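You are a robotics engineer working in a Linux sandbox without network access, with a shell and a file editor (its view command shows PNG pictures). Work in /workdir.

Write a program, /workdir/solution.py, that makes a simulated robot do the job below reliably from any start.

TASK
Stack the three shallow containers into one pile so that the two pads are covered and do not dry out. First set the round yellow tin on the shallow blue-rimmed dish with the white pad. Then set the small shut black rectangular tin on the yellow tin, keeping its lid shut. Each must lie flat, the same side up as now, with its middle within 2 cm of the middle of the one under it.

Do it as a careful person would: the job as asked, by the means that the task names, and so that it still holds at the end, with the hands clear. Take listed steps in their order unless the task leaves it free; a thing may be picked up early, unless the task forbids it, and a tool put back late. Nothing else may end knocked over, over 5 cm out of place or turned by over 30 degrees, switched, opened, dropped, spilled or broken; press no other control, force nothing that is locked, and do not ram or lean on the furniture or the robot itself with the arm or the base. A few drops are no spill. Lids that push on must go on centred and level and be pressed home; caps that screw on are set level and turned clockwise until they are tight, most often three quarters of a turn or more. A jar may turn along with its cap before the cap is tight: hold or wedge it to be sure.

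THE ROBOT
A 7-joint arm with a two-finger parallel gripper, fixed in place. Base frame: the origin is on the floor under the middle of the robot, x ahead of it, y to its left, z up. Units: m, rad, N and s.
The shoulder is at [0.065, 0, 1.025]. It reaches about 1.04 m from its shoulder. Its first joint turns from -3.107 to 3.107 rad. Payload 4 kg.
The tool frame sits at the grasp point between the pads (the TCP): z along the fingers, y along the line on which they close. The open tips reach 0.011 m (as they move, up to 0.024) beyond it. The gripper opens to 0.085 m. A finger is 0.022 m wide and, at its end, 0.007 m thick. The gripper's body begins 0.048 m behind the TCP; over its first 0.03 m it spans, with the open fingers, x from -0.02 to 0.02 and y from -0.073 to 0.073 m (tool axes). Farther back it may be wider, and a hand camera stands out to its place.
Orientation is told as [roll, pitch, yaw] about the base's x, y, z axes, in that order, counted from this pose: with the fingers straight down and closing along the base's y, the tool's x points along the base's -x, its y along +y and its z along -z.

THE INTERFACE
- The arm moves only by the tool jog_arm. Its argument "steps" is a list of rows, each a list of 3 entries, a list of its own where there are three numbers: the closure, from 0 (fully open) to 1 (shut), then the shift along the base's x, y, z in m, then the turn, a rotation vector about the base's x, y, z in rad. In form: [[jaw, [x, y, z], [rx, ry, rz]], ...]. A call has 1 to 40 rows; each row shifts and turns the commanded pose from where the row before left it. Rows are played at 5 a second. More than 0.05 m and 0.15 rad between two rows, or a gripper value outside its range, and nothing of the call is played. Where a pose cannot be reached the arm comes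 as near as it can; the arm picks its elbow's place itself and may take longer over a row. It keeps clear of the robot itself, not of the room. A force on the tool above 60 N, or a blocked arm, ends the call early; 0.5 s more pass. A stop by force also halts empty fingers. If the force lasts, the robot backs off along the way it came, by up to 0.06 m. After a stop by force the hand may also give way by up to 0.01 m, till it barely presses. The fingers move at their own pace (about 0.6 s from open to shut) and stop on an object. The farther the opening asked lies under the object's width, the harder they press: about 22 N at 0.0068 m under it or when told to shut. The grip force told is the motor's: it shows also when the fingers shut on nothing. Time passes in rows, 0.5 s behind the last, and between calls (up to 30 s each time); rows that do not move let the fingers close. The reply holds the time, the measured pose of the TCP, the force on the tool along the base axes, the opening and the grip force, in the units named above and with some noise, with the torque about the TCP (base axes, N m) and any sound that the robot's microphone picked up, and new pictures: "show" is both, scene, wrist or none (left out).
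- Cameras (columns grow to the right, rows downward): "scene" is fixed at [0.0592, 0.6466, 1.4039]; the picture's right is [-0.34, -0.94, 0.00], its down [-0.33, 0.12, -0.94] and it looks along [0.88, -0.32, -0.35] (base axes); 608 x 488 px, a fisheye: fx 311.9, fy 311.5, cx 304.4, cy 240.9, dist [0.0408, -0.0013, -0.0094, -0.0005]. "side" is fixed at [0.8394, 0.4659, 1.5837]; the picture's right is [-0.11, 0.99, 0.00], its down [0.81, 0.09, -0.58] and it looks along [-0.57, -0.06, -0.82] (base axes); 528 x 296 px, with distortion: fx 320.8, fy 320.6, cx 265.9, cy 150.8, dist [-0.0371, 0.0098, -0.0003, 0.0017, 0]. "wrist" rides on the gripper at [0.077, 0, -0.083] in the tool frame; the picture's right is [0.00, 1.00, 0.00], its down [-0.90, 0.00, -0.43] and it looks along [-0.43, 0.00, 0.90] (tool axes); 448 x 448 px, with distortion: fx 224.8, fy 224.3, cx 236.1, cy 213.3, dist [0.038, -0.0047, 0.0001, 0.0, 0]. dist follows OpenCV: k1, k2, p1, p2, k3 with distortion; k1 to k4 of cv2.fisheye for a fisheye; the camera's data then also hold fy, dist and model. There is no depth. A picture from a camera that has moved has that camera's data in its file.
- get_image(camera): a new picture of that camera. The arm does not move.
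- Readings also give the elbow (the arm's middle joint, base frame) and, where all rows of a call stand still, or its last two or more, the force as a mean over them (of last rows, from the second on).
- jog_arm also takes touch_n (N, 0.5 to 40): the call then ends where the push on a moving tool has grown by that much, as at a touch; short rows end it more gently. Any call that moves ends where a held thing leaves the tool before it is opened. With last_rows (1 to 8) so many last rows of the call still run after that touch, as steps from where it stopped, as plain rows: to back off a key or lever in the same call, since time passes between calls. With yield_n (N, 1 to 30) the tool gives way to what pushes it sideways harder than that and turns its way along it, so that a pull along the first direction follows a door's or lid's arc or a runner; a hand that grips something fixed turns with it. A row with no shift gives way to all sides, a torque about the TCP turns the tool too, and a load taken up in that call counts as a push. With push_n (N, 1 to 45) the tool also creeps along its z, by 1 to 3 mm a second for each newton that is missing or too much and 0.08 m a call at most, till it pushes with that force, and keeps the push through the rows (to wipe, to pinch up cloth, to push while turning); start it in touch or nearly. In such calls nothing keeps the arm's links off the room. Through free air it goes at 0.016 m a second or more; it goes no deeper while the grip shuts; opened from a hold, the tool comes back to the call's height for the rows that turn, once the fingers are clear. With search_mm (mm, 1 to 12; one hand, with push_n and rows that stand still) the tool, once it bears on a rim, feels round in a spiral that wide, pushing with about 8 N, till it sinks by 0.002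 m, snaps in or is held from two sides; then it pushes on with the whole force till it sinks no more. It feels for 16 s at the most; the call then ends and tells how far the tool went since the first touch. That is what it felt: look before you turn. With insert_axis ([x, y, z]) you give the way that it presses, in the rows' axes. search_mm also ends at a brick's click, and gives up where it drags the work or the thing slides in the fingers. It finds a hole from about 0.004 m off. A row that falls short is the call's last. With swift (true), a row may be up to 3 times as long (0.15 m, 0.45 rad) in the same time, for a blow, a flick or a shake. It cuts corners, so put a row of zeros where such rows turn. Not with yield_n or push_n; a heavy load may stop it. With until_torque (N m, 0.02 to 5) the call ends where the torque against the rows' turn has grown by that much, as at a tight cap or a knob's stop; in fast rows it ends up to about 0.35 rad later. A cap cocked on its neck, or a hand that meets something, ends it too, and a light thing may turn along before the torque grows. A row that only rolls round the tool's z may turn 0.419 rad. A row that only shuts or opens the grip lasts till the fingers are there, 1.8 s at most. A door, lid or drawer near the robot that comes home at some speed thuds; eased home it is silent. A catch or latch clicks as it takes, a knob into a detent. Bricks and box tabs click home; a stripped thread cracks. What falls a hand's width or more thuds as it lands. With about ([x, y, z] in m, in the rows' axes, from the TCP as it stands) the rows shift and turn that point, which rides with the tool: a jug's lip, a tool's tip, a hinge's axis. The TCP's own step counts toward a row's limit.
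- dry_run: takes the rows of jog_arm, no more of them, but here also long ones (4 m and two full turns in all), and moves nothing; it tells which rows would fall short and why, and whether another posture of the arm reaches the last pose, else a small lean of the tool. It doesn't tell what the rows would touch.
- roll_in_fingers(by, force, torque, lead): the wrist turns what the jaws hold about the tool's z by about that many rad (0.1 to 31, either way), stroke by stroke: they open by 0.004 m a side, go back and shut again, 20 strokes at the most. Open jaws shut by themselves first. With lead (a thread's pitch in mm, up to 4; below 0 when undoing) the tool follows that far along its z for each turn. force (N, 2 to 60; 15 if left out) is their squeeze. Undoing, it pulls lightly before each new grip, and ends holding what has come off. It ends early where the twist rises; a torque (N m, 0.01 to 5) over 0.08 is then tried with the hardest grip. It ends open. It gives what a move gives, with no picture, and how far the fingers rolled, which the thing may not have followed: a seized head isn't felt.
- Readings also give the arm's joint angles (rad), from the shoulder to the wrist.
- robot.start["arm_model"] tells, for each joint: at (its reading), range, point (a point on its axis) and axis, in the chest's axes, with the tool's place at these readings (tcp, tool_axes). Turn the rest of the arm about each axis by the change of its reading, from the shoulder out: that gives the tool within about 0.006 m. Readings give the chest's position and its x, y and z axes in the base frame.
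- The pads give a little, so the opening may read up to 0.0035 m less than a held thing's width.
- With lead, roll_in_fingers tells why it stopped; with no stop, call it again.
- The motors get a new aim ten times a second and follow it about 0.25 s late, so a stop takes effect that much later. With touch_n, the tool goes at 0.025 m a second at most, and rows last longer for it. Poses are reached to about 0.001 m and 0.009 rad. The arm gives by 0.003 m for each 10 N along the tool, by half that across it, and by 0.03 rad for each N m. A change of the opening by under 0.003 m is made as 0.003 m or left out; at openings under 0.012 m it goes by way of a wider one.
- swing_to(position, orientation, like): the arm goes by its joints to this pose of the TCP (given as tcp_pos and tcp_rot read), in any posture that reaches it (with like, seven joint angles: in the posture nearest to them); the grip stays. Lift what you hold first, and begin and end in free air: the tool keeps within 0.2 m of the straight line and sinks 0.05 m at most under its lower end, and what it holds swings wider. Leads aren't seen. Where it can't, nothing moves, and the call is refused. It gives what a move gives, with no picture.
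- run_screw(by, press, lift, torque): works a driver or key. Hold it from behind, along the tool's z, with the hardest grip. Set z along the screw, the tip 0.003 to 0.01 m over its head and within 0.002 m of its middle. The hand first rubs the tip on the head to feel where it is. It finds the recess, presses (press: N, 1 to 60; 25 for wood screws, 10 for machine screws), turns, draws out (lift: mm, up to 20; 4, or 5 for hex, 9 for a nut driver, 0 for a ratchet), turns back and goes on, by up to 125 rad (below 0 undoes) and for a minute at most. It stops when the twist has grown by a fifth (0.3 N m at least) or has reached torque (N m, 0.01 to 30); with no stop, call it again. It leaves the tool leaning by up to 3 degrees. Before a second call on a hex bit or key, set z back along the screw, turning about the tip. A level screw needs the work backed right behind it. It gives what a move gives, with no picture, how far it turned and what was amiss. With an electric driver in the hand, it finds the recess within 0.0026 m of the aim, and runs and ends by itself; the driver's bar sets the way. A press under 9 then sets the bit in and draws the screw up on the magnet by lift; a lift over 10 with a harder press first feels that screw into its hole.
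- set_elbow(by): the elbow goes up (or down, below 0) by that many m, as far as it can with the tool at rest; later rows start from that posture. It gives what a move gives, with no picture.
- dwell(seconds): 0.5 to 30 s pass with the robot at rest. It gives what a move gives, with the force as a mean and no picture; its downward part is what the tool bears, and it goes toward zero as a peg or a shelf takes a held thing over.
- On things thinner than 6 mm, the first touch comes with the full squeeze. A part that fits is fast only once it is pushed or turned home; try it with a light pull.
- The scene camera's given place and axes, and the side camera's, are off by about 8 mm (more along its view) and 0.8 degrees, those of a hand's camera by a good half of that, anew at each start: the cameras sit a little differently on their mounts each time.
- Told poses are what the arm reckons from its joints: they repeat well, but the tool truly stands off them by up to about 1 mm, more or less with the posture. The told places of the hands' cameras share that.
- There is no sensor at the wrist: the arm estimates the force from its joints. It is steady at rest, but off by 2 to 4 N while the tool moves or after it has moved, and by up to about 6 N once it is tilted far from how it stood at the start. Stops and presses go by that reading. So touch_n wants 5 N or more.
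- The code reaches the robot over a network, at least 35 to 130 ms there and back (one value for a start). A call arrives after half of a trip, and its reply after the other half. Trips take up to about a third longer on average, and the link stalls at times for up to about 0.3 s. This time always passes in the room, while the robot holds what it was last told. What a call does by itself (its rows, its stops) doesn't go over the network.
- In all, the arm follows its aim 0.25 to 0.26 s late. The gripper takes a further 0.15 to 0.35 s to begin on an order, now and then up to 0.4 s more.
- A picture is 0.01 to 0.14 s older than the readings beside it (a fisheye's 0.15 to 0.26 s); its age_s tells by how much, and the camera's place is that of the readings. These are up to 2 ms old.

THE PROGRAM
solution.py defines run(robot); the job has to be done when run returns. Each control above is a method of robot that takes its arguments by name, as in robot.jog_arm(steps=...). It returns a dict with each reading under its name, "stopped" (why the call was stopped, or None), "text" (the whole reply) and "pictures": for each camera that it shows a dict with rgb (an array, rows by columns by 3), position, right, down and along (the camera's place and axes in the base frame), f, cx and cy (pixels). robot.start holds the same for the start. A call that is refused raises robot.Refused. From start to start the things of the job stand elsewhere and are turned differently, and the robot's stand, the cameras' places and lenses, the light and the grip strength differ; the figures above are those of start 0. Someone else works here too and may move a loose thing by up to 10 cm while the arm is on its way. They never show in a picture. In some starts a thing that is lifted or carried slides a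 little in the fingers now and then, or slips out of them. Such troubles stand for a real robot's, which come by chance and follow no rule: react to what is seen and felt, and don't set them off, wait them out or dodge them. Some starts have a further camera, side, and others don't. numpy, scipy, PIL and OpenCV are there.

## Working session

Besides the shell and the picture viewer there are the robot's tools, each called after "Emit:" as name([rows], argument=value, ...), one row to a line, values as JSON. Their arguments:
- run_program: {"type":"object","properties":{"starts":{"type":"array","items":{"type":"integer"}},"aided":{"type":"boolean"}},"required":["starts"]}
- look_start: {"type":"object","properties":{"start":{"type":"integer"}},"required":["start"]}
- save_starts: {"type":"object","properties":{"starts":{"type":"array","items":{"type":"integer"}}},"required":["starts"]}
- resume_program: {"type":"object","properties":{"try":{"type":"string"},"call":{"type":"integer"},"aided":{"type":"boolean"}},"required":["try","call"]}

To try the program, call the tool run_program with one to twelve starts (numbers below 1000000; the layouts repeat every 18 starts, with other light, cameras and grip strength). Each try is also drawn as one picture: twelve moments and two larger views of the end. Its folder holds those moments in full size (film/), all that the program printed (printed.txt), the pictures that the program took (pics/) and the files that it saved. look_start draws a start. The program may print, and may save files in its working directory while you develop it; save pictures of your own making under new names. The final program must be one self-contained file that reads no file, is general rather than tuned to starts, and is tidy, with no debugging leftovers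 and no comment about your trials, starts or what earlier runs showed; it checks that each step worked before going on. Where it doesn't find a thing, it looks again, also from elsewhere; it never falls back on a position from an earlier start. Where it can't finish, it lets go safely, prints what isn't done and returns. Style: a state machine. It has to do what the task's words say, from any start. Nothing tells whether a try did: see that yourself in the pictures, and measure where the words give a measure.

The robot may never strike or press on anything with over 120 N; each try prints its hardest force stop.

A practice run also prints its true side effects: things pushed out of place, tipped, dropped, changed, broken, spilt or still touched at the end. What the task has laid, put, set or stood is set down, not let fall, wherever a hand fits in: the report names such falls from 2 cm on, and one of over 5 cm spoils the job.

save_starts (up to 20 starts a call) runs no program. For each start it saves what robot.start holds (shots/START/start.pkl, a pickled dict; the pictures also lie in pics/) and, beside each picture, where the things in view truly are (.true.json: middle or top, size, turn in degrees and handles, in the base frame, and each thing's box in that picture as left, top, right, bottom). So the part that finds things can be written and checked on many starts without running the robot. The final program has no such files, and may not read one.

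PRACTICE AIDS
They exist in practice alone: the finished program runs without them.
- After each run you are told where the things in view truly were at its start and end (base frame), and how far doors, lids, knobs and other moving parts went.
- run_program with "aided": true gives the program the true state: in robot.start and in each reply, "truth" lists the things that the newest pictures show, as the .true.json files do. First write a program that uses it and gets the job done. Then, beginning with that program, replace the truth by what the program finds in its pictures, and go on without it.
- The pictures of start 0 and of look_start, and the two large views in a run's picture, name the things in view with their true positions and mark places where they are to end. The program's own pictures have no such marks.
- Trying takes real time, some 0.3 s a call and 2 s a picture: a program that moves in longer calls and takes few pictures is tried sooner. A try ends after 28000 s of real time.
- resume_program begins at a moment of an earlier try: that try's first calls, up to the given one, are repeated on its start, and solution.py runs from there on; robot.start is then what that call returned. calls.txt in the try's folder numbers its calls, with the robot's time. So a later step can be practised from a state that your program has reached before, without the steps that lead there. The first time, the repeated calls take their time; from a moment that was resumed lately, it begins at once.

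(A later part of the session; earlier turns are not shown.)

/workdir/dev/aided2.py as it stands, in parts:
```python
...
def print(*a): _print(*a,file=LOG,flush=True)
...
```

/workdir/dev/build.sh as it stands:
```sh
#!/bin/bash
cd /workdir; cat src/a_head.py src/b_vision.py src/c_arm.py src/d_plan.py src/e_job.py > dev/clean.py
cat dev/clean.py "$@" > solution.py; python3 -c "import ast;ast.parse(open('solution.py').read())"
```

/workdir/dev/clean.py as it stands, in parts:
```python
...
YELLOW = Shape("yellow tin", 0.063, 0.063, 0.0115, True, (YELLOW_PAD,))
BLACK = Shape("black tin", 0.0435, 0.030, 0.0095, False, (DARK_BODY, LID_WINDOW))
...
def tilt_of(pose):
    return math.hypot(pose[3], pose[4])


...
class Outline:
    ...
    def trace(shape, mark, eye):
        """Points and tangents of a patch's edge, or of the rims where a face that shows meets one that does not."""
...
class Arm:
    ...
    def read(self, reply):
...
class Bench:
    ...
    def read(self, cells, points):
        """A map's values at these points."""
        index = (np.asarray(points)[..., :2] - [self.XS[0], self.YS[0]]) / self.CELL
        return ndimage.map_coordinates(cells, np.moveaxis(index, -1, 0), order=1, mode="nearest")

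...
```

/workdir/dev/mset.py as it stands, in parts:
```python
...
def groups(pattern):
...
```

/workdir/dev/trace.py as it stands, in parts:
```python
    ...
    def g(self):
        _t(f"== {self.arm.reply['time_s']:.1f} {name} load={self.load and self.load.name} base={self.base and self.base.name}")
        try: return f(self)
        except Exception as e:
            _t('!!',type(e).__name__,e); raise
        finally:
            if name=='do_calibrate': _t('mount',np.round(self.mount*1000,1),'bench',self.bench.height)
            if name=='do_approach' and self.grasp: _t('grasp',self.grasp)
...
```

```bash
cd /workdir && dev/build.sh dev/trace.py && cat > dev/summ.py <<'E'
import sys,glob,re
# per run: minimum support of accepted sightings, looks that missed, troubles
for d in sorted(glob.glob('runs/%s_start*'%sys.argv[1]),key=lambda d:int(d.split('start')[1])):
    T=open(d+'/trace.txt').read().split('\n')
    views=sum(l.startswith('   view') for l in T)
    tr=[l[3:60] for l in T if l.startswith('!!')]
    cf=[re.search(r'v(\S+) s(\S+)',l).groups() for l in T if l.startswith('   confirm')]
    meas=sum(l.startswith('   measure') for l in T)
    felt=[l.split() for l in T if l.startswith('   felt')]
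    mt=[l for l in T if l.startswith('mount')]
    gr=[re.search(r'width=([\d.]+)',l).group(1) for l in T if l.startswith('grasp')]
    print(d[9:],'views',views,'meas',meas,'conf',' '.join(c[1] for c in cf),'felt',' '.join('%.1f'%(1000*(float(f[1])-float(f[3]))) for f in felt),'w',','.join(g[3:] for g in gr),tr)
E
python3 dev/summ.py 011
```

```text
start0 views 45 meas 0 conf 1.00 0.84 1.00 felt 4.4 4.3 1.6 w 63,3 []
start2 views 50 meas 0 conf 0.98 0.89 0.97 felt -10.0 -10.8 1.4 w 63,435 []
start5 views 46 meas 0 conf 1.00 0.79 1.00 felt -0.6 -0.9 1.4 w 63,435 []
start10 views 48 meas 0 conf 0.00 0.94 0.80 1.00 felt 0.3 0.4 1.6 w 63,435 ['Trouble the yellow tin has been moved']
start12 views 52 meas 0 conf 1.00 1.00 1.00 0.94 felt -2.9 -2.6 1.6 w 63,435,435 ['Trouble stopped in row 7: the held thing left the tool; t']
start14 views 49 meas 0 conf 1.00 0.72 0.97 felt -9.8 -10.0 1.4 w 63,435 []
```

Emit:
run_program(starts=[31,32,33,34,35,36,37,38,39,40,41,42], aided=true)

```text
start 31: the program ran to its end; ended at 116 s after 51 calls; force stops 0; side effects: none; picture: runs/013_start31/film.png
truly, at the start (base frame, m): oil pad tin middle [0.463, 0.483, 0.856], turned -173.0 degrees; alcohol pad dish middle [0.346, 0.434, 0.856], turned 52.0 degrees; pick tin middle [0.595, 0.451, 0.854], turned -46.0 degrees
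truly, at the end (base frame, m): oil pad tin middle [0.349, 0.435, 0.867], turned -114.0 degrees; alcohol pad dish middle [0.346, 0.434, 0.856], turned 52.0 degrees; pick tin middle [0.351, 0.437, 0.877], turned 18.0 degrees; pick tin lid middle [0.351, 0.436, 0.883], turned to -0.0 degrees (shut 0.0, open 120.0); gold control knob middle [0.513, 0.615, 0.857], turned -45.0 degrees; gold control knob middle [0.502, 0.658, 0.857], turned -45.0 degrees; gold control knob middle [0.463, 0.718, 0.857], turned -45.0 degrees; gold control knob middle [0.684, 0.451, 0.857], turned -45.0 degrees; tone link middle [0.636, 0.703, 0.905]; neck tone pot middle [0.625, 0.735, 0.914], turned -73.0 degrees; polishing cloth middle [0.658, 0.749, 0.9], its own corners [[0.549, 0.793, 0.852], [0.683, 0.584, 0.901], [0.78, 0.749, 0.901], [0.638, 0.881, 0.901]], 95% lying open; bridge tone pot middle [0.696, 0.703, 0.913], turned -83.0 degrees; earth braid middle [0.72, 0.681, 0.918]
truly, parts that move: pick tin lid turns from 0 (shut) to 120 (open) degrees: -0 at the start, -0 to -0 on the way, -0 at the end; vibrato arm turns from 0 (shut) to 130 (open) degrees: 0 at the start, 0 to 0 on the way, 0 at the end; vibrato rocker turns from -2 (shut) to 12 (open) degrees: -0 at the start, -0 to -0 on the way, -0 at the end
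APPROACH: the yellow tin has been moved
Done: yellow tin 2 mm off centre, black tin 3 mm off centre

start 32: the program ran to its end; ended at 130 s after 55 calls; force stops 0; side effects: none; picture: runs/013_start32/film.png
truly, at the start (base frame, m): oil pad tin middle [0.173, 0.715, 0.856], turned -141.0 degrees; alcohol pad dish middle [0.496, 0.399, 0.856], turned 123.0 degrees; pick tin middle [0.57, 0.548, 0.854], turned -54.0 degrees
truly, at the end (base frame, m): oil pad tin middle [0.496, 0.4, 0.867], turned 128.0 degrees; alcohol pad dish middle [0.496, 0.399, 0.856], turned 123.0 degrees; pick tin middle [0.496, 0.401, 0.877], turned -99.0 degrees; pick tin lid middle [0.496, 0.401, 0.883], turned to -0.0 degrees (shut 0.0, open 120.0); gold control knob middle [0.684, 0.521, 0.857], turned -45.0 degrees; gold control knob middle [0.513, 0.686, 0.857], turned -45.0 degrees; guitar pick middle [0.811, 0.386, 0.851], turned -35.0 degrees; gold control knob middle [0.502, 0.729, 0.857], turned -45.0 degrees; guitar pick middle [0.861, 0.336, 0.851], turned 85.0 degrees; tone link middle [0.636, 0.774, 0.905]; gold control knob middle [0.463, 0.789, 0.857], turned -45.0 degrees; earth braid middle [0.72, 0.752, 0.918]; bridge tone pot middle [0.696, 0.773, 0.913], turned -83.0 degrees; neck tone pot middle [0.625, 0.806, 0.914], turned -73.0 degrees; vibrato arm middle [0.801, 0.702, 0.942], turned to 0.0 degrees (shut 0.0, open 130.0); polishing cloth middle [0.658, 0.82, 0.9], its own corners [[0.549, 0.864, 0.852], [0.683, 0.654, 0.901], [0.78, 0.82, 0.901], [0.638, 0.952, 0.901]], 95% lying open
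truly, parts that move: pick tin lid turns from 0 (shut) to 120 (open) degrees: -0 at the start, -0 to -0 on the way, -0 at the end; vibrato arm turns from 0 (shut) to 130 (open) degrees: 0 at the start, 0 to 0 on the way, 0 at the end; meter key slides from 0 (shut) to 2 (open) mm: -0 at the start, -0 to -0 on the way, -0 at the end; scale key slides from 0 (shut) to 2 (open) mm: -0 at the start, -0 to -0 on the way, -0 at the end
LIFT: stopped in row 5: the held thing left the tool; the commanded pose is now the measured one
Done: yellow tin 1 mm off centre, black tin 1 mm off centre

start 33: the program ran to its end; ended at 118 s after 49 calls; force stops 0; side effects: none; picture: runs/013_start33/film.png
truly, at the start (base frame, m): oil pad tin middle [0.32, 0.578, 0.856], turned 138.0 degrees; alcohol pad dish middle [0.583, 0.316, 0.856], turned 68.0 degrees; pick tin middle [0.715, 0.179, 0.854], turned -43.0 degrees; pick tin lid middle [0.714, 0.178, 0.86], turned to -0.0 degrees (shut 0.0, open 120.0)
truly, at the end (base frame, m): oil pad tin middle [0.584, 0.317, 0.867], turned 53.0 degrees; alcohol pad dish middle [0.583, 0.316, 0.856], turned 68.0 degrees; pick tin middle [0.585, 0.316, 0.877], turned -7.0 degrees; pick tin lid middle [0.585, 0.315, 0.883], turned to -0.0 degrees (shut 0.0, open 120.0); gold control knob middle [0.719, 0.415, 0.857], turned -45.0 degrees; gold control knob middle [0.549, 0.58, 0.857], turned -45.0 degrees; guitar pick middle [0.846, 0.28, 0.851], turned -35.0 degrees; gold control knob middle [0.537, 0.622, 0.857], turned -45.0 degrees; guitar pick middle [0.896, 0.23, 0.851], turned 85.0 degrees; tone link middle [0.671, 0.668, 0.905]; earth braid middle [0.756, 0.645, 0.918]; vibrato arm middle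 [0.837, 0.595, 0.942], turned to 0.0 degrees (shut 0.0, open 130.0); bridge tone pot middle [0.731, 0.667, 0.913], turned -83.0 degrees; neck tone pot shaft middle [0.65, 0.696, 0.932], turned to 95.0 degrees (shut 0.0, open 300.0); gold control knob middle [0.499, 0.682, 0.857], turned -45.0 degrees; neck tone pot middle [0.661, 0.699, 0.914], turned -73.0 degrees
truly, parts that move: pick tin lid turns from 0 (shut) to 120 (open) degrees: -0 at the start, -0 to 0.1 on the way, -0 at the end; vibrato arm turns from 0 (shut) to 130 (open) degrees: 0 at the start, 0 to 0 on the way, 0 at the end; neck tone pot shaft turns from 0 (shut) to 300 (open) degrees: 95 at the start, 95 to 95 on the way, 95 at the end; vibrato rocker turns from -2 (shut) to 12 (open) degrees: -0 at the start, -0 to -0 on the way, -0 at the end
Done: yellow tin 1 mm off centre, black tin 2 mm off centre

start 34: the program ran to its end; ended at 126 s after 51 calls; force stops 0; side effects: none; picture: runs/013_start34/film.png
truly, at the start (base frame, m): oil pad tin middle [0.361, 0.613, 0.856], turned -37.0 degrees; alcohol pad dish middle [0.513, 0.501, 0.856], turned 65.0 degrees; pick tin middle [0.629, 0.191, 0.854], turned 127.0 degrees
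truly, at the end (base frame, m): oil pad tin middle [0.514, 0.502, 0.867], turned -100.0 degrees; alcohol pad dish middle [0.513, 0.501, 0.856], turned 65.0 degrees; pick tin middle [0.514, 0.501, 0.877], turned -170.0 degrees; pick tin lid middle [0.514, 0.501, 0.883], turned to -0.0 degrees (shut 0.0, open 120.0); gold control knob middle [0.584, 0.615, 0.857], turned -45.0 degrees; gold control knob middle [0.572, 0.658, 0.857], turned -45.0 degrees; gold control knob middle [0.534, 0.718, 0.857], turned -45.0 degrees; felt oil dauber middle [0.41, 0.806, 0.877], turned -10.0 degrees; gold control knob middle [0.754, 0.451, 0.857], turned -45.0 degrees; tone link middle [0.706, 0.703, 0.905]; neck tone pot middle [0.696, 0.735, 0.914], turned -73.0 degrees; polishing cloth middle [0.728, 0.749, 0.9], its own corners [[0.62, 0.793, 0.852], [0.754, 0.584, 0.901], [0.851, 0.749, 0.901], [0.709, 0.881, 0.901]], 95% lying open; bridge tone pot middle [0.766, 0.703, 0.913], turned -83.0 degrees
truly, parts that move: pick tin lid turns from 0 (shut) to 120 (open) degrees: -0 at the start, -0 to -0 on the way, -0 at the end; vibrato arm turns from 0 (shut) to 130 (open) degrees: 0 at the start, 0 to 0 on the way, 0 at the end; vibrato rocker turns from -2 (shut) to 12 (open) degrees: -0 at the start, -0 to -0 on the way, -0 at the end
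APPROACH: the yellow tin has been moved
Done: yellow tin 2 mm off centre, black tin 1 mm off centre

start 35: the program ran to its end; ended at 164 s after 67 calls; force stops 0; side effects: none; picture: runs/013_start35/film.png
truly, at the start (base frame, m): oil pad tin middle [0.319, 0.532, 0.856], turned 95.0 degrees; alcohol pad dish middle [0.442, 0.448, 0.856], turned 28.0 degrees; pick tin middle [0.781, 0.239, 0.854], turned 124.0 degrees
truly, at the end (base frame, m): oil pad tin middle [0.442, 0.453, 0.867], turned 29.0 degrees; alcohol pad dish middle [0.442, 0.447, 0.856], turned 28.0 degrees; pick tin middle [0.442, 0.453, 0.877], turned -168.0 degrees; pick tin lid middle [0.442, 0.453, 0.883], turned to -0.0 degrees (shut 0.0, open 120.0); gold control knob middle [0.549, 0.651, 0.857], turned -45.0 degrees; gold control knob middle [0.537, 0.693, 0.857], turned -45.0 degrees; gold control knob middle [0.719, 0.486, 0.857], turned -45.0 degrees; gold control knob middle [0.499, 0.753, 0.857], turned -45.0 degrees; tone link middle [0.671, 0.739, 0.905]; neck tone pot shaft middle [0.65, 0.767, 0.932], turned to 95.0 degrees (shut 0.0, open 300.0); neck tone pot middle [0.661, 0.77, 0.914], turned -73.0 degrees; bridge tone pot shaft middle [0.726, 0.737, 0.929], turned to 205.0 degrees (shut 0.0, open 300.0); bridge tone pot middle [0.731, 0.738, 0.913], turned -83.0 degrees; earth braid middle [0.756, 0.716, 0.918]; polishing cloth middle [0.693, 0.784, 0.9], its own corners [[0.584, 0.828, 0.852], [0.719, 0.619, 0.901], [0.815, 0.784, 0.901], [0.674, 0.916, 0.901]], 95% lying open; neck link middle [0.677, 0.794, 0.908]
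truly, parts that move: pick tin lid turns from 0 (shut) to 120 (open) degrees: -0 at the start, -0 to 0.2 on the way, -0 at the end; neck tone pot shaft turns from 0 (shut) to 300 (open) degrees: 95 at the start, 95 to 95 on the way, 95 at the end; bridge tone pot shaft turns from 0 (shut) to 300 (open) degrees: 205 at the start, 205 to 205 on the way, 205 at the end; vibrato arm turns from 0 (shut) to 130 (open) degrees: 0 at the start, 0 to 0 on the way, 0 at the end
CALIBRATE: the views of the yellow tin do not agree
APPROACH: the yellow tin has been moved
CARRY: stopped in row 5: the held thing left the tool; the commanded pose is now the measured one
Done: yellow tin 5 mm off centre, black tin 1 mm off centre

start 36: the program ran to its end; ended at 162 s after 73 calls; force stops 0; side effects: none; picture: runs/013_start36/film.png
truly, at the start (base frame, m): oil pad tin middle [0.478, 0.546, 0.856], turned 153.0 degrees; alcohol pad dish middle [0.517, 0.436, 0.856], turned 152.0 degrees; pick tin middle [0.598, 0.509, 0.854], turned 69.0 degrees; pick tin lid middle [0.599, 0.509, 0.86], turned to -0.0 degrees (shut 0.0, open 120.0)
truly, at the end (base frame, m): oil pad tin middle [0.515, 0.44, 0.867], turned 174.0 degrees; alcohol pad dish middle [0.518, 0.433, 0.856], turned 152.0 degrees; pick tin middle [0.516, 0.441, 0.877], turned 112.0 degrees; pick tin lid middle [0.517, 0.441, 0.883], turned to -0.0 degrees (shut 0.0, open 120.0); gold control knob middle [0.584, 0.615, 0.857], turned -45.0 degrees; gold control knob middle [0.572, 0.658, 0.857], turned -45.0 degrees; gold control knob middle [0.754, 0.451, 0.857], turned -45.0 degrees; gold control knob middle [0.534, 0.718, 0.857], turned -45.0 degrees; tone link middle [0.706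, 0.703, 0.905]; neck tone pot middle [0.696, 0.735, 0.914], turned -73.0 degrees; bridge tone pot middle [0.766, 0.703, 0.913], turned -83.0 degrees; earth braid middle [0.791, 0.681, 0.918]; polishing cloth middle [0.728, 0.749, 0.9], its own corners [[0.62, 0.793, 0.852], [0.754, 0.584, 0.901], [0.851, 0.749, 0.901], [0.709, 0.881, 0.901]], 95% lying open; neck link middle [0.712, 0.759, 0.908]; bridge link middle [0.79, 0.706, 0.913]; felt oil dauber middle [0.41, 0.806, 0.877], turned -10.0 degrees
truly, parts that move: pick tin lid turns from 0 (shut) to 120 (open) degrees: -0 at the start, -0 to 0.1 on the way, -0 at the end; meter key slides from 0 (shut) to 2 (open) mm: -0 at the start, -0 to -0 on the way, -0 at the end
CARRY: stopped in row 5: the held thing left the tool; the commanded pose is now the measured one
CARRY: stopped in row 3: the held thing left the tool; the commanded pose is now the measured one
LIFT: stopped in row 6: the held thing left the tool; the commanded pose is now the measured one
CARRY: stopped in row 5: the held thing left the tool; the commanded pose is now the measured one
Done: yellow tin 8 mm off centre, black tin 2 mm off centre

start 37: the program ran to its end; ended at 107 s after 49 calls; force stops 0; side effects: none; picture: runs/013_start37/film.png
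truly, at the start (base frame, m): oil pad tin middle [0.465, 0.521, 0.856], turned -167.0 degrees; alcohol pad dish middle [0.548, 0.309, 0.856], turned -106.0 degrees; pick tin middle [0.485, 0.415, 0.854], turned -105.0 degrees; pick tin lid middle [0.484, 0.415, 0.86], turned to -0.0 degrees (shut 0.0, open 120.0)
truly, at the end (base frame, m): oil pad tin middle [0.548, 0.311, 0.867], turned 122.0 degrees; alcohol pad dish middle [0.548, 0.309, 0.856], turned -106.0 degrees; pick tin middle [0.547, 0.311, 0.877], turned -109.0 degrees; pick tin lid middle [0.547, 0.311, 0.883], turned to -0.0 degrees (shut 0.0, open 120.0); gold control knob middle [0.754, 0.451, 0.857], turned -45.0 degrees; gold control knob middle [0.584, 0.615, 0.857], turned -45.0 degrees; gold control knob middle [0.572, 0.658, 0.857], turned -45.0 degrees; gold control knob middle [0.534, 0.718, 0.857], turned -45.0 degrees; tone link middle [0.706, 0.703, 0.905]; neck tone pot shaft middle [0.685, 0.732, 0.932], turned to 95.0 degrees (shut 0.0, open 300.0); earth braid middle [0.791, 0.681, 0.918]
truly, parts that move: pick tin lid turns from 0 (shut) to 120 (open) degrees: -0 at the start, -0 to -0 on the way, -0 at the end; neck tone pot shaft turns from 0 (shut) to 300 (open) degrees: 95 at the start, 95 to 95 on the way, 95 at the end; vibrato arm turns from 0 (shut) to 130 (open) degrees: 0 at the start, 0 to 0 on the way, 0 at the end
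Done: yellow tin 1 mm off centre, black tin 1 mm off centre

start 38: the program ran to its end; ended at 124 s after 49 calls; force stops 0; side effects: none; picture: runs/013_start38/film.png
truly, at the start (base frame, m): oil pad tin middle [0.167, 0.71, 0.856], turned 85.0 degrees; alcohol pad dish middle [0.525, 0.205, 0.856], turned -81.0 degrees; pick tin middle [0.581, 0.094, 0.854], turned -60.0 degrees; pick tin lid middle [0.581, 0.093, 0.86], turned to -0.0 degrees (shut 0.0, open 120.0); gold control knob middle [0.648, 0.415, 0.857], turned -45.0 degrees
truly, at the end (base frame, m): oil pad tin middle [0.524, 0.207, 0.867], turned -25.0 degrees; alcohol pad dish middle [0.525, 0.205, 0.856], turned -81.0 degrees; pick tin middle [0.524, 0.206, 0.877], turned -14.0 degrees; pick tin lid middle [0.524, 0.205, 0.883], turned to -0.0 degrees (shut 0.0, open 120.0); gold control knob middle [0.648, 0.415, 0.857], turned -45.0 degrees; guitar pick middle [0.775, 0.28, 0.851], turned -35.0 degrees; guitar pick middle [0.825, 0.23, 0.851], turned 85.0 degrees; gold control knob middle [0.478, 0.58, 0.857], turned -45.0 degrees; guitar pick middle [0.934, 0.257, 0.853], turned 155.0 degrees; gold control knob middle [0.466, 0.622, 0.857], turned -45.0 degrees
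truly, parts that move: pick tin lid turns from 0 (shut) to 120 (open) degrees: -0 at the start, -0 to -0 on the way, -0 at the end; meter key slides from 0 (shut) to 2 (open) mm: -0 at the start, -0 to -0 on the way, -0 at the end; scale key slides from 0 (shut) to 2 (open) mm: -0 at the start, -0 to -0 on the way, -0 at the end; vibrato arm turns from 0 (shut) to 130 (open) degrees: 0 at the start, 0 to 0 on the way, 0 at the end
Done: yellow tin 2 mm off centre, black tin 2 mm off centre

start 39: the program ran to its end; ended at 130 s after 50 calls; force stops 0; side effects: none; picture: runs/013_start39/film.png
truly, at the start (base frame, m): oil pad tin middle [0.356, 0.522, 0.856], turned 81.0 degrees; alcohol pad dish middle [0.546, 0.424, 0.856], turned 30.0 degrees; pick tin middle [0.701, 0.13, 0.854], turned -160.0 degrees; pick tin lid middle [0.701, 0.131, 0.86], turned to -0.0 degrees (shut 0.0, open 120.0)
truly, at the end (base frame, m): oil pad tin middle [0.546, 0.425, 0.867], turned 10.0 degrees; alcohol pad dish middle [0.546, 0.425, 0.856], turned 30.0 degrees; pick tin middle [0.546, 0.424, 0.877], turned 3.0 degrees; pick tin lid middle [0.546, 0.423, 0.883], turned to -0.0 degrees (shut 0.0, open 120.0); gold control knob middle [0.548, 0.651, 0.857], turned -45.0 degrees; gold control knob middle [0.537, 0.693, 0.857], turned -45.0 degrees; gold control knob middle [0.719, 0.486, 0.857], turned -45.0 degrees; gold control knob middle [0.498, 0.753, 0.857], turned -45.0 degrees; tone link middle [0.671, 0.739, 0.905]; neck tone pot middle [0.661, 0.77, 0.914], turned -73.0 degrees; felt oil dauber middle [0.374, 0.842, 0.877], turned -10.0 degrees; guitar pick middle [0.846, 0.351, 0.851], turned -35.0 degrees; bridge tone pot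 middle [0.731, 0.738, 0.913], turned -83.0 degrees; earth braid middle [0.756, 0.716, 0.918]; polishing cloth middle [0.693, 0.784, 0.9], its own corners [[0.584, 0.828, 0.852], [0.719, 0.619, 0.901], [0.815, 0.784, 0.901], [0.673, 0.916, 0.901]], 95% lying open
truly, parts that move: pick tin lid turns from 0 (shut) to 120 (open) degrees: -0 at the start, -0 to -0 on the way, -0 at the end; vibrato arm turns from 0 (shut) to 130 (open) degrees: 0 at the start, 0 to 0 on the way, 0 at the end
Done: yellow tin 1 mm off centre, black tin 2 mm off centre

start 40: the program ran to its end; ended at 121 s after 48 calls; force stops 0; side effects: none; picture: runs/013_start40/film.png
truly, at the start (base frame, m): oil pad tin middle [0.307, 0.699, 0.856], turned 172.0 degrees; alcohol pad dish middle [0.447, 0.424, 0.856], turned -91.0 degrees; pick tin middle [0.646, 0.204, 0.854], turned 69.0 degrees; gold control knob middle [0.478, 0.651, 0.857], turned -45.0 degrees
truly, at the end (base frame, m): oil pad tin middle [0.448, 0.425, 0.867], turned 98.0 degrees; alcohol pad dish middle [0.447, 0.424, 0.856], turned -91.0 degrees; pick tin middle [0.448, 0.424, 0.877], turned -170.0 degrees; pick tin lid middle [0.448, 0.424, 0.883], turned to -0.0 degrees (shut 0.0, open 120.0); gold control knob middle [0.648, 0.486, 0.857], turned -45.0 degrees; gold control knob middle [0.478, 0.651, 0.857], turned -45.0 degrees; gold control knob middle [0.466, 0.693, 0.857], turned -45.0 degrees; gold control knob middle [0.427, 0.753, 0.857], turned -45.0 degrees; tone link middle [0.6, 0.739, 0.905]; guitar pick middle [0.775, 0.351, 0.851], turned -35.0 degrees; neck tone pot middle [0.59, 0.77, 0.914], turned -73.0 degrees; earth braid middle [0.685, 0.716, 0.918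]; bridge tone pot middle [0.66, 0.738, 0.913], turned -83.0 degrees; polishing cloth middle [0.622, 0.784, 0.9], its own corners [[0.513, 0.828, 0.852], [0.648, 0.619, 0.901], [0.744, 0.784, 0.901], [0.603, 0.916, 0.901]], 95% lying open; bridge link middle [0.684, 0.741, 0.913]; vibrato arm middle [0.766, 0.666, 0.942], turned to 0.0 degrees (shut 0.0, open 130.0)
truly, parts that move: pick tin lid turns from 0 (shut) to 120 (open) degrees: -0 at the start, -0 to -0 on the way, -0 at the end; vibrato arm turns from 0 (shut) to 130 (open) degrees: 0 at the start, 0 to 0 on the way, 0 at the end; meter key slides from 0 (shut) to 2 (open) mm: -0 at the start, -0 to -0 on the way, -0 at the end
Done: yellow tin 0 mm off centre, black tin 1 mm off centre

start 41: the program ran to its end; ended at 121 s after 48 calls; force stops 0; side effects: none; picture: runs/013_start41/film.png
truly, at the start (base frame, m): oil pad tin middle [0.211, 0.629, 0.856], turned -102.0 degrees; alcohol pad dish middle [0.423, 0.422, 0.856], turned -66.0 degrees; pick tin middle [0.769, 0.263, 0.854], turned 85.0 degrees
truly, at the end (base frame, m): oil pad tin middle [0.422, 0.422, 0.867], turned 178.0 degrees; alcohol pad dish middle [0.423, 0.422, 0.856], turned -66.0 degrees; pick tin middle [0.424, 0.42, 0.877], turned -168.0 degrees; pick tin lid middle [0.424, 0.421, 0.883], turned to -0.0 degrees (shut 0.0, open 120.0); gold control knob middle [0.648, 0.486, 0.857], turned -45.0 degrees; gold control knob middle [0.478, 0.651, 0.857], turned -45.0 degrees; gold control knob middle [0.466, 0.693, 0.857], turned -45.0 degrees; gold control knob middle [0.427, 0.753, 0.857], turned -45.0 degrees; tone link middle [0.6, 0.739, 0.905]; guitar pick middle [0.775, 0.351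, 0.851], turned -35.0 degrees; neck tone pot middle [0.59, 0.77, 0.914], turned -73.0 degrees; earth braid middle [0.685, 0.716, 0.918]; bridge tone pot middle [0.66, 0.738, 0.913], turned -83.0 degrees; polishing cloth middle [0.622, 0.784, 0.9], its own corners [[0.513, 0.828, 0.852], [0.648, 0.619, 0.901], [0.744, 0.784, 0.901], [0.603, 0.916, 0.901]], 95% lying open; vibrato arm middle [0.766, 0.666, 0.942], turned to 0.0 degrees (shut 0.0, open 130.0); bridge volume pot middle [0.698, 0.753, 0.941], turned -41.0 degrees
truly, parts that move: pick tin lid turns from 0 (shut) to 120 (open) degrees: -0 at the start, -0 to -0 on the way, -0 at the end; vibrato arm turns from 0 (shut) to 130 (open) degrees: 0 at the start, 0 to 0 on the way, 0 at the end
Done: yellow tin 1 mm off centre, black tin 2 mm off centre

start 42: the program ran to its end; ended at 120 s after 49 calls; force stops 0; side effects: none; picture: runs/013_start42/film.png
truly, at the start (base frame, m): oil pad tin middle [0.268, 0.512, 0.856], turned 2.0 degrees; alcohol pad dish middle [0.45, 0.492, 0.856], turned -22.0 degrees; pick tin middle [0.691, 0.26, 0.854], turned -38.0 degrees; pick tin lid middle [0.69, 0.259, 0.86], turned to -0.0 degrees (shut 0.0, open 120.0); gold control knob middle [0.613, 0.451, 0.857], turned -45.0 degrees; guitar pick middle [0.74, 0.316, 0.851], turned -35.0 degrees; guitar pick middle [0.79, 0.265, 0.851], turned 85.0 degrees
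truly, at the end (base frame, m): oil pad tin middle [0.449, 0.492, 0.867], turned -62.0 degrees; alcohol pad dish middle [0.45, 0.492, 0.856], turned -22.0 degrees; pick tin middle [0.451, 0.491, 0.877], turned 13.0 degrees; pick tin lid middle [0.451, 0.49, 0.883], turned to -0.0 degrees (shut 0.0, open 120.0); gold control knob middle [0.442, 0.615, 0.857], turned -45.0 degrees; gold control knob middle [0.431, 0.658, 0.857], turned -45.0 degrees; gold control knob middle [0.613, 0.451, 0.857], turned -45.0 degrees; tone link middle [0.565, 0.703, 0.905]; gold control knob middle [0.392, 0.718, 0.857], turned -45.0 degrees; neck tone pot middle [0.555, 0.735, 0.914], turned -73.0 degrees; bridge tone pot middle [0.625, 0.703, 0.913], turned -83.0 degrees; earth braid middle [0.65, 0.681, 0.918]; polishing cloth middle [0.587, 0.749, 0.9], its own corners [[0.478, 0.793, 0.852], [0.613, 0.584, 0.901], [0.709, 0.749, 0.901], [0.567, 0.881, 0.901]], 95% lying open; bridge link middle [0.648, 0.706, 0.913]; neck link middle [0.571, 0.759, 0.908]; bridge volume pot middle [0.663, 0.718, 0.941], turned -41.0 degrees
truly, parts that move: pick tin lid turns from 0 (shut) to 120 (open) degrees: -0 at the start, -0 to -0 on the way, -0 at the end; vibrato arm turns from 0 (shut) to 130 (open) degrees: 0 at the start, 0 to 0 on the way, 0 at the end; vibrato rocker turns from -2 (shut) to 12 (open) degrees: -0 at the start, -0 to -0 on the way, -0 at the end
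Done: yellow tin 1 mm off centre, black tin 2 mm off centre
```

```bash
cd /workdir && python3 dev/summ.py 013 | cut -c1-130; awk '/do_approach/{f=1} f' runs/013_start36/trace.txt | grep -v "cand\|   view" | cut -c1-150 | sed 's/ q \[[^]]*\]//; s/ F \[[^]]*\]//' | head -130
```

```text
start31 views 31 meas 0 conf 0.00 1.00 0.95 1.00 felt -2.4 1.4 w 63,435 ['Trouble the yellow tin has been moved']
start32 views 30 meas 0 conf 1.00 1.00 0.96 1.00 felt 1.6 1.4 w 63,63,435 ['Trouble stopped in row 5: the held thing left the tool
start33 views 29 meas 0 conf 1.00 1.00 1.00 felt -8.8 1.5 w 63,435 []
start34 views 31 meas 0 conf 0.00 1.00 0.98 1.00 felt 1.0 1.3 w 63,435 ['Trouble the yellow tin has been moved']
start35 views 44 meas 0 conf 0.00 1.00 0.98 1.00 felt -2.5 -2.7 1.5 w 63,435 ['Trouble the views of the yellow tin do not agree', 
start36 views 41 meas 2 conf 1.00 0.67 0.93 0.90 0.97 1.00 felt -9.0 1.4 w 63,63,435,435,435 ['Trouble stopped in row 5: the held 
start37 views 29 meas 0 conf 1.00 0.91 1.00 felt -4.6 1.2 w 63,435 []
start38 views 29 meas 0 conf 1.00 0.86 1.00 felt -8.4 1.8 w 63,435 []
start39 views 29 meas 0 conf 1.00 0.91 1.00 felt -3.5 1.4 w 63,435 []
start40 views 28 meas 0 conf 1.00 0.99 0.97 felt -0.4 1.3 w 63,435 []
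start41 views 28 meas 0 conf 1.00 0.79 1.00 felt -13.2 1.2 w 63,435 []
start42 views 29 meas 0 conf 1.00 0.92 1.00 felt 0.7 1.3 w 63,435 []
== 43.2 do_approach load=yellow tin base=blue-rimmed dish
     45.2 tcp [0.4752 0.5464 0.9036] h 53 l 1 w 0.0792 gf 0.1  
   confirm yellow tin True v1.00 s1.00 [0.4754 0.5460 0.8557 0 0 0] truth [0.478, 0.546, 0.856] tilt 0 yaw 153.0
grasp Grasp(tcp=array([0.47521678, 0.54574703, 0.86935905]), heading=np.float64(0.9262329940335107), lean=np.float64(0.02), width=0.063, opening=0.079
== 45.2 do_grasp load=yellow tin base=blue-rimmed dish
     46.2 tcp [0.4758 0.5460 0.9040] h 53 l 1 w 0.0792 gf 0.1  
     48.6 tcp [0.4750 0.5461 0.8702] h 53 l 1 w 0.0792 gf 0.1  
     50.1 tcp [0.4742 0.5451 0.8699] h 53 l 1 w 0.0626 gf 24.7  
== 50.1 do_lift load=yellow tin base=blue-rimmed dish
     51.6 tcp [0.4740 0.5461 0.8929] h 53 l 1 w 0.0626 gf 25.4  
   in hand v0.73 s1.00 [-0.3 -0.4 15.7] [0.4738 0.5463 0.8772 0 0 0] ([0.477, 0.548, 0.879], 1)
== 51.6 do_carry load=yellow tin base=blue-rimmed dish
     54.9 tcp [0.4954 0.5179 0.8952] h -8 l 1 w 0.0626 gf 25.3  
   in hand v0.71 s1.00 [ 0.1 -0.5 15.2] [0.4958 0.5184 0.8800 0 0 -61] ([0.499, 0.517, 0.881], 0)
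   spot blue-rimmed dish False [0.5151 0.4365 0.8557 0 0 0] truth [0.517, 0.436, 0.856] tilt 0 yaw 152.0
     57.9 tcp [0.4952 0.5182 0.8949] h 51 l 1 w 0.0626 gf 24.9  
   in hand v0.73 s1.00 [-0.1 -0.7 15.6] [0.4948 0.5188 0.8793 0 0 -2] ([0.498, 0.52, 0.881], 0)
   spot blue-rimmed dish True [0.5158 0.4386 0.8557 0 0 0] truth [0.517, 0.436, 0.856] tilt 0 yaw 152.0
     59.4 tcp [0.5163 0.4381 0.8956] h 51 l 1 w 0.0533 gf 0.4 stopped in row 5: the held thi
!! Trouble stopped in row 5: the held thing left the tool; the commanded pose is now the measured one
== 59.4 do_recover load=yellow tin base=blue-rimmed dish
     60.5 tcp [0.5163 0.4380 0.9266] h 51 l 1 w 0.0533 gf 0.0  
== 60.5 do_assess load=yellow tin base=blue-rimmed dish
     61.8 tcp [0.5169 0.4397 0.9764] h 44 l 6 w 0.0853 gf 0.1  
   spot yellow tin False [0.5158 0.4388 0.8672 0 0 -2] truth [0.498, 0.481, 0.864] tilt 16 yaw 177.0
   spot blue-rimmed dish True [0.5154 0.4354 0.8557 0 0 0] truth [0.518, 0.435, 0.856] tilt 0 yaw 152.0
     64.4 tcp [0.5163 0.4407 0.9767] h 96 l 6 w 0.0853 gf 0.1  
   spot yellow tin False [0.5158 0.4388 0.8672 0 0 -2] truth [0.498, 0.481, 0.864] tilt 16 yaw 177.0
   spot blue-rimmed dish True [0.5152 0.4352 0.8557 0 0 0] truth [0.518, 0.435, 0.856] tilt 0 yaw 152.0
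     68.7 tcp [0.5179 0.4395 0.9768] h -7 l 6 w 0.0853 gf 0.0  
   spot yellow tin False [0.5158 0.4388 0.8672 0 0 -2] truth [0.498, 0.481, 0.864] tilt 16 yaw 177.0
   spot blue-rimmed dish True [0.5159 0.4360 0.8557 0 0 0] truth [0.518, 0.435, 0.856] tilt 0 yaw 152.0
   measure yellow tin True [0.4956 0.4813 0.8646 -16 -7 0] tilt 17 truth [0.498, 0.481, 0.864] tilt 16 yaw 177.0 cpu 0.7
     72.0 tcp [0.5168 0.4366 0.9655] h 44 l 6 w 0.0853 gf 0.0  
   spot yellow tin False [0.4956 0.4813 0.8646 -16 -7 0] truth [0.498, 0.481, 0.864] tilt 16 yaw 177.0
   spot blue-rimmed dish True [0.5155 0.4354 0.8557 0 0 0] truth [0.518, 0.435, 0.856] tilt 0 yaw 152.0
== 72.0 do_approach load=yellow tin base=blue-rimmed dish
     75.8 tcp [0.4956 0.4811 0.9036] h 117 l 0 w 0.0792 gf 0.1  
   confirm yellow tin True v1.00 s0.67 [0.4965 0.4795 0.8646 -16 -7 0] truth [0.498, 0.481, 0.864] tilt 16 yaw 177.0
grasp Grasp(tcp=array([0.4964586 , 0.4794568 , 0.86914276]), heading=np.float64(2.0380417476606256), lean=np.float64(0.0), width=0.063, opening=0.079)
== 75.8 do_grasp load=yellow tin base=blue-rimmed dish
     76.8 tcp [0.4964 0.4790 0.9040] h 117 l 0 w 0.0792 gf 0.1  
     79.2 tcp [0.4963 0.4804 0.8686] h 117 l 0 w 0.0792 gf 0.1  
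     80.7 tcp [0.4963 0.4803 0.8686] h 117 l 0 w 0.0637 gf 26.3  
== 80.7 do_lift load=yellow tin base=blue-rimmed dish
     82.2 tcp [0.4962 0.4805 0.8924] h 117 l -0 w 0.0637 gf 26.9  
   in hand v0.81 s0.77 [-0.8 -0.   4. ] [0.4966 0.4797 0.8884 -16 -7 0] ([0.496, 0.481, 0.873], 16)
== 82.2 do_carry load=yellow tin base=blue-rimmed dish
     83.6 tcp [0.5147 0.4359 0.8929] h 117 l 0 w 0.0533 gf 0.4 stopped in row 3: the held th
!! Trouble stopped in row 3: the held thing left the tool; the commanded pose is now the measured one
== 83.6 do_recover load=yellow tin base=blue-rimmed dish
     84.7 tcp [0.5148 0.4356 0.9235] h 117 l 0 w 0.0533 gf 0.1  
== 84.7 do_assess load=yellow tin base=blue-rimmed dish
     88.0 tcp [0.5163 0.4367 0.9773] h 44 l 6 w 0.0853 gf 0.1  
   spot yellow tin True [0.5129 0.4406 0.8672 0 0 0] truth [0.515, 0.44, 0.867] tilt 0 yaw 174.0
   spot blue-rimmed dish True [0.5160 0.4331 0.8557 0 0 0] truth [0.518, 0.433, 0.856] tilt 0 yaw 152.0
== 88.0 do_approach load=black tin base=yellow tin
     91.4 tcp [0.5876 0.5137 0.9072] h -21 l 26 w 0.059 gf 0.1  
   confirm black tin True v1.00 s0.93 [0.5975 0.5098 0.8547 0 0 68] truth [0.598, 0.509, 0.854] tilt 0 yaw 69.0
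grasp Grasp(tcp=array([0.58800433, 0.51360499, 0.87532209]), heading=-0.3776811492188219, lean=np.float64(0.48), width=0.0435, opening=0.0595)
== 91.4 do_grasp load=black tin base=yellow tin
     92.5 tcp [0.5879 0.5136 0.9069] h -22 l 28 w 0.059 gf 0.1  
     94.6 tcp [0.5875 0.5136 0.8757] h -22 l 28 w 0.059 gf 0.2  
     96.2 tcp [0.5875 0.5136 0.8758] h -22 l 28 w 0.0439 gf 28.3  
== 96.2 do_lift load=black tin base=yellow tin
     98.0 tcp [0.5875 0.5139 0.9112] h -22 l 27 w 0.0331 gf 0.2 stopped in row 6: the held t
!! Trouble stopped in row 6: the held thing left the tool; the commanded pose is now the measured one
== 98.0 do_recover load=black tin base=yellow tin
== 98.0 do_assess load=black tin base=yellow tin
    101.2 tcp [0.5152 0.4310 0.9472] h 44 l 25 w 0.0853 gf 0.0  
   spot black tin True [0.5937 0.5097 0.8547 0 0 67] truth [0.596, 0.51, 0.854] tilt 0 yaw 67.0
== 101.2 do_approach load=black tin base=yellow tin
    104.7 tcp [0.5841 0.5138 0.9073] h -23 l 29 w 0.059 gf 0.2  
   confirm black tin True v1.00 s0.90 [0.5961 0.5102 0.8547 0 0 66] truth [0.596, 0.51, 0.854] tilt 0 yaw 67.0
grasp Grasp(tcp=array([0.58573244, 0.51477555, 0.87525201]), heading=-0.41422525007063515, lean=np.float64(0.54), width=0.0435, opening=0.0595)
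== 104.7 do_grasp load=black tin base=yellow tin
    105.7 tcp [0.5855 0.5148 0.9080] h -24 l 31 w 0.059 gf 0.1  
    108.1 tcp [0.5857 0.5145 0.8744] h -24 l 31 w 0.059 gf 0.0  
    109.6 tcp [0.5859 0.5148 0.8755] h -24 l 31 w 0.0439 gf 28.4  
== 109.6 do_lift load=black tin base=yellow tin
    111.3 tcp [0.5858 0.5144 0.9095] h -24 l 31 w 0.0439 gf 28.4  
   in hand v0.77 s0.96 [-2.3 -0.3 25. ] [0.5959 0.5103 0.8869 0 0 66] ([0.596, 0.51, 0.888], 0)
== 111.3 do_carry load=black tin base=yellow tin
    113.0 tcp [0.5069 0.4490 0.9136] h -24 l 31 w 0.0331 gf 0.0 stopped in row 5: the held 
!! Trouble stopped in row 5: the held thing left the tool; the commanded pose is now the measured one
== 113.0 do_recover load=black tin base=yellow tin
== 113.0 do_assess load=black tin base=yellow tin
    116.1 tcp [0.4353 0.3642 0.9707] h 44 l 25 w 0.0853 gf 0.0  
   spot black tin False [0.5171 0.4450 0.8777 0 0 66] truth [0.556, 0.486, 0.854] tilt 0 yaw 112.0
   spot yellow tin True [0.5134 0.4408 0.8672 0 0 0] truth [0.515, 0.44, 0.867] tilt 0 yaw 174.0
   spot blue-rimmed dish True [0.5167 0.4336 0.8557 0 0 0] truth [0.518, 0.433, 0.856] tilt 0 yaw 152.0
    118.9 tcp [0.5287 0.3305 0.9690] h 96 l 25 w 0.0853 gf 0.0  
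   spot black tin False [0.5171 0.4450 0.8777 0 0 66] truth [0.556, 0.486, 0.854] tilt 0 yaw 112.0
   spot yellow tin True [0.5132 0.4411 0.8672 0 0 0] truth [0.515, 0.44, 0.867] tilt 0 yaw 174.0
   spot blue-rimmed dish True [0.5166 0.4337 0.8557 0 0 0] truth [0.518, 0.433, 0.856] tilt 0 yaw 152.0
    123.3 tcp [0.4026 0.4602 0.9694] h -7 l 25 w 0.0853 gf 0.1  
   spot black tin False [0.5171 0.4450 0.8777 0 0 66] truth [0.556, 0.486, 0.854] tilt 0 yaw 112.0
   spot yellow tin True [0.5137 0.4410 0.8672 0 0 0] truth [0.515, 0.44, 0.867] tilt 0 yaw 174.0
   spot blue-rimmed dish True [0.5167 0.4334 0.8557 0 0 0] truth [0.518, 0.433, 0.856] tilt 0 yaw 152.0
   measure black tin True [0.5542 0.4860 0.8548 1 -3 111] tilt 3 truth [0.556, 0.486, 0.854] tilt 0 yaw 112.0 cpu 3.1
    129.2 tcp [0.5156 0.4418 0.9760] h 45 l 6 w 0.0853 gf 0.1  
   spot black tin False [0.5542 0.4860 0.8548 1 -3 111] truth [0.556, 0.486, 0.854] tilt 0 yaw 112.0
   spot yellow tin True [0.5126 0.4408 0.8672 0 0 0] truth [0.515, 0.44, 0.867] tilt 0 yaw 174.0
   spot blue-rimmed dish True [0.5158 0.4334 0.8557 0 0 0] truth [0.518, 0.433, 0.856] tilt 0 yaw 152.0
== 129.2 do_approach load=black tin base=yellow tin
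    131.3 tcp [0.5535 0.4863 0.9053] h 21 l 2 w 0.059 gf 0.0  
   confirm black tin True v1.00 s0.97 [0.5536 0.4863 0.8548 1 -3 112] truth [0.556, 0.486, 0.854] tilt 0 yaw 112.0
grasp Grasp(tcp=array([0.5527668 , 0.48593168, 0.87315748]), heading=0.3776696775656385, lean=np.float64(0.04), width=0.0435, opening=0.0595)
== 131.3 do_grasp load=black tin base=yellow tin
    132.3 tcp [0.5534 0.4861 0.9055] h 22 l 2 w 0.059 gf 0.0  
    134.7 tcp [0.5522 0.4861 0.8730] h 22 l 2 w 0.059 gf 0.2  
    136.2 tcp [0.5522 0.4861 0.8731] h 22 l 2 w 0.0439 gf 27.9  
== 136.2 do_lift load=black tin base=yellow tin
    137.9 tcp [0.5519 0.4857 0.9089] h 22 l 2 w 0.0439 gf 28.3  
   in hand v0.75 s0.96 [ 0.1 -0.5 19.8] [0.5525 0.4865 0.8892 1 -3 112] ([0.555, 0.486, 0.89], 0)
== 137.9 do_carry load=black tin base=yellow tin
    139.3 tcp [0.5115 0.4396 0.9103] h 22 l 2 w 0.0439 gf 28.6  
   in hand v0.75 s0.99 [-0.1 -0.9 20.2] [0.5119 0.4407 0.8901 1 -3 112] ([0.515, 0.44, 0.891], 0)
   spot blue-rimmed dish True [0.5142 0.4329 0.8557 0 0 0] truth [0.518, 0.433, 0.856] tilt 0 yaw 152.0
   spot yellow tin True [0.5119 0.4410 0.8672 0 0 0] truth [0.515, 0.44, 0.867] tilt 0 yaw 174.0
== 139.3 do_set_down load=black tin base=yellow tin
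    142.4 tcp [0.5121 0.4404 0.8962] h 22 l 2 w 0.0439 gf 28.4 stopped in row 11: the forc
    143.9 tcp [0.5121 0.4404 0.8962] h 22 l 2 w 0.0601 gf 0.0  
    145.0 tcp [0.5117 0.4398 0.9362] h 22 l 2 w 0.0601 gf 0.0  
== 145.0 do_assess load=black tin base=yellow tin
    146.8 tcp [0.5142 0.4433 0.9874] h 45 l 6 w 0.0853 gf 0.1  
   spot black tin True [0.5136 0.4414 0.8777 0 0 111] truth [0.516, 0.441, 0.877] tilt 0 yaw 112.0
   spot yellow tin True [0.5130 0.4408 0.8672 0 0 0] truth [0.515, 0.44, 0.867] tilt 0 yaw 174.0
   spot blue-rimmed dish True [0.5162 0.4333 0.8557 0 0 0] truth [0.518, 0.433, 0.856] tilt 0 yaw 152.0
== 146.8 do_feel_lid load=black tin base=yellow tin
```

```bash
cd /workdir && grep -n -B3 "in hand v0.81 s0.77" runs/013_start36/trace.txt | cut -c1-100; ls shots 2>/dev/null | wc -l; python3 - <<'E'
import pickle,glob,numpy as np
S=[pickle.load(open(f,'rb')) for f in glob.glob('shots/*/start.pkl')]
print(len(S),{tuple(np.round(s['chest position'],3)) for s in S})
print({tuple(np.round(s['tcp_pos'],2)) for s in S}); print({tuple(np.round(s['joint angles'],1)) for s in S})
E
cat > dev/t8.py <<'E'
# in-hand fits over all logged runs: estimated against true height
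import sys,glob,pickle,re,numpy as np
sys.path.insert(0,'dev')
from clean import *
N={'yellow':('oil pad tin',YELLOW),'black':('pick tin',BLACK)}
rows=[]
for d in sorted(glob.glob('runs/0[01]*_start*')):
    if int(d[5:8])<9: continue
    try: L=pickle.load(open(d+'/log.pkl','rb'))['views']
    except Exception: continue
    load=None;k=None
    for l in open(d+'/trace.txt'):
        if l.startswith('=='): load=re.search(r'load=(\w+)',l).group(1)
        if l.startswith('   view'): k=int(l.split()[1])
        if l.startswith('   in hand'):
            p=np.array([float(x) for x in re.findall(r'\[([^\]]*)\]',l)[1].split()]); p[3:]=np.radians(p[3:])
            rows.append((d,k,load,p,L[k]))
pickle.dump(rows,open('dev/inhand.pkl','wb'))
print(len(rows))
for d,k,load,p,v in rows:
    t=v['truth'][N[load][0]]; e=(p[:3]-t['centre'])*1000
    if abs(e[2])>3 or np.hypot(*e[:2])>5: print(d,k,load,np.round(e,1),'tilt',t['tilt'],np.round(np.degrees(tilt_of(p))))
E
python3 dev/t8.py
```

```text
138-== 80.7 do_lift load=yellow tin base=blue-rimmed dish
139-     82.2 tcp [0.4962 0.4805 0.8924] h 117 l -0 w 0.0637 gf 26.9 F [1.0, -1.4, 0.3] q [0.7, 1.0,
140-   view 24
141:   in hand v0.81 s0.77 [-0.8 -0.   4. ] [0.4966 0.4797 0.8884 -16 -7 0] ([0.496, 0.481, 0.873], 
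18
18 {(np.float64(-0.0), np.float64(0.0), np.float64(1.025))}
{(np.float64(0.17), np.float64(0.43), np.float64(1.04)), (np.float64(0.13), np.float64(0.35), np.float64(1.09)), (np.float64(0.17), np.float64(0.33), np.float64(1.13)), (np.float64(0.41), np.float64(0.21), np.float64(1.08)), (np.float64(0.09), np.float64(0.37), np.float64(1.11)), (np.float64(0.36), np.float64(0.11), np.float64(1.15)), (np.float64(0.3), np.float64(0.35), np.float64(1.09)), (np.float64(0.19), np.float64(0.38), np.float64(1.09)), (np.float64(0.31), np.float64(0.29), np.float64(1.1)), (np.float64(0.07), np.float64(0.37), np.float64(1.1)), (np.float64(0.46), np.float64(0.29), np.float64(1.08)), (np.float64(0.08), np.float64(0.45), np.float64(1.05)), (np.float64(0.41), np.float64(0.12), np.float64(1.06)), (np.float64(0.11), np.float64(0.36), np.float64(1.14)), (np.float64(0.15), np.float64(0.35), np.float64(1.11)), (np.float64(0.2), np.float64(0.32), np.float64(1.12)), (np.float64(0.46), np.float64(0.05), np.float64(1.09)), (np.float64(0.08), np.float64(0.37), np.float64(1.08))}
{(np.float64(1.2), np.float64(0.1), np.float64(-0.0), np.float64(1.5), np.float64(0.0), np.float64(1.6), np.float64(1.9)), (np.float64(1.2), np.float64(0.1), np.float64(-0.0), np.float64(1.5), np.float64(0.0), np.float64(1.5), np.float64(2.0)), (np.float64(-0.3), np.float64(0.2), np.float64(-0.7), np.float64(1.6), np.float64(0.1), np.float64(1.4), np.float64(2.7)), (np.float64(1.5), np.float64(0.1), np.float64(-0.0), np.float64(1.5), np.float64(0.0), np.float64(1.5), np.float64(1.7)), (np.float64(0.5), np.float64(0.5), np.float64(-0.2), np.float64(1.2), np.float64(0.1), np.float64(1.5), np.float64(2.4)), (np.float64(-0.6), np.float64(0.4), np.float64(-1.2), np.float64(1.5), np.float64(0.4), np.float64(1.5), np.float64(2.6)),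 (np.float64(1.3), np.float64(0.3), np.float64(0.0), np.float64(1.5), np.float64(-0.0), np.float64(1.3), np.float64(1.8)), (np.float64(1.5), np.float64(0.1), np.float64(-0.0), np.float64(1.6), np.float64(0.0), np.float64(1.4), np.float64(1.6)), (np.float64(1.5), np.float64(0.1), np.float64(-0.0), np.float64(1.5), np.float64(0.0), np.float64(1.5), np.float64(1.6)), (np.float64(2.0), np.float64(-0.3), np.float64(1.4), np.float64(1.6), np.float64(0.3), np.float64(1.6), np.float64(2.5)), (np.float64(1.5), np.float64(0.3), np.float64(-0.0), np.float64(1.4), np.float64(0.0), np.float64(1.4), np.float64(1.6)), (np.float64(1.2), np.float64(0.2), np.float64(-0.0), np.float64(1.5), np.float64(0.0), np.float64(1.5), np.float64(1.9)), (np.float64(0.2), np.float64(0.3), np.float64(-0.5), np.float64(1.5), np.float64(0.1), np.float64(1.4), np.float64(2.5)), (np.float64(1.3), np.float64(0.1), np.float64(-0.0), np.float64(1.6), np.float64(0.0), np.float64(1.5), np.float64(1.8)), (np.float64(0.9), np.float64(0.2), np.float64(0.0), np.float64(1.5), np.float64(-0.0), np.float64(1.5), np.float64(2.3)), (np.float64(1.4), np.float64(0.1), np.float64(-0.0), np.float64(1.4), np.float64(0.0), np.float64(1.6), np.float64(1.7)), (np.float64(1.4), np.float64(0.1), np.float64(-0.0), np.float64(1.6), np.float64(0.0), np.float64(1.4), np.float64(1.8)), (np.float64(1.0), np.float64(0.3), np.float64(-0.0), np.float64(1.4), np.float64(0.0), np.float64(1.5), np.float64(2.2))}
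232
runs/009_start19 33 black [-0.1 -1.3  4.3] tilt 3 0.0
runs/009_start19 34 black [ 0.3 -1.2  4.4] tilt 3 0.0
runs/011_start10 41 black [-0.4 -0.9 35.2] tilt 0 0.0
runs/011_start10 42 black [ 32.3 151.1  33.8] tilt 0 0.0
runs/011_start10 43 black [ 45.8 234.4  36.7] tilt 0 0.0
runs/011_start2 44 black [0.2 1.4 3. ] tilt 0 0.0
runs/013_start36 24 yellow [ 0.6 -1.3 15.4] tilt 16 17.0
```

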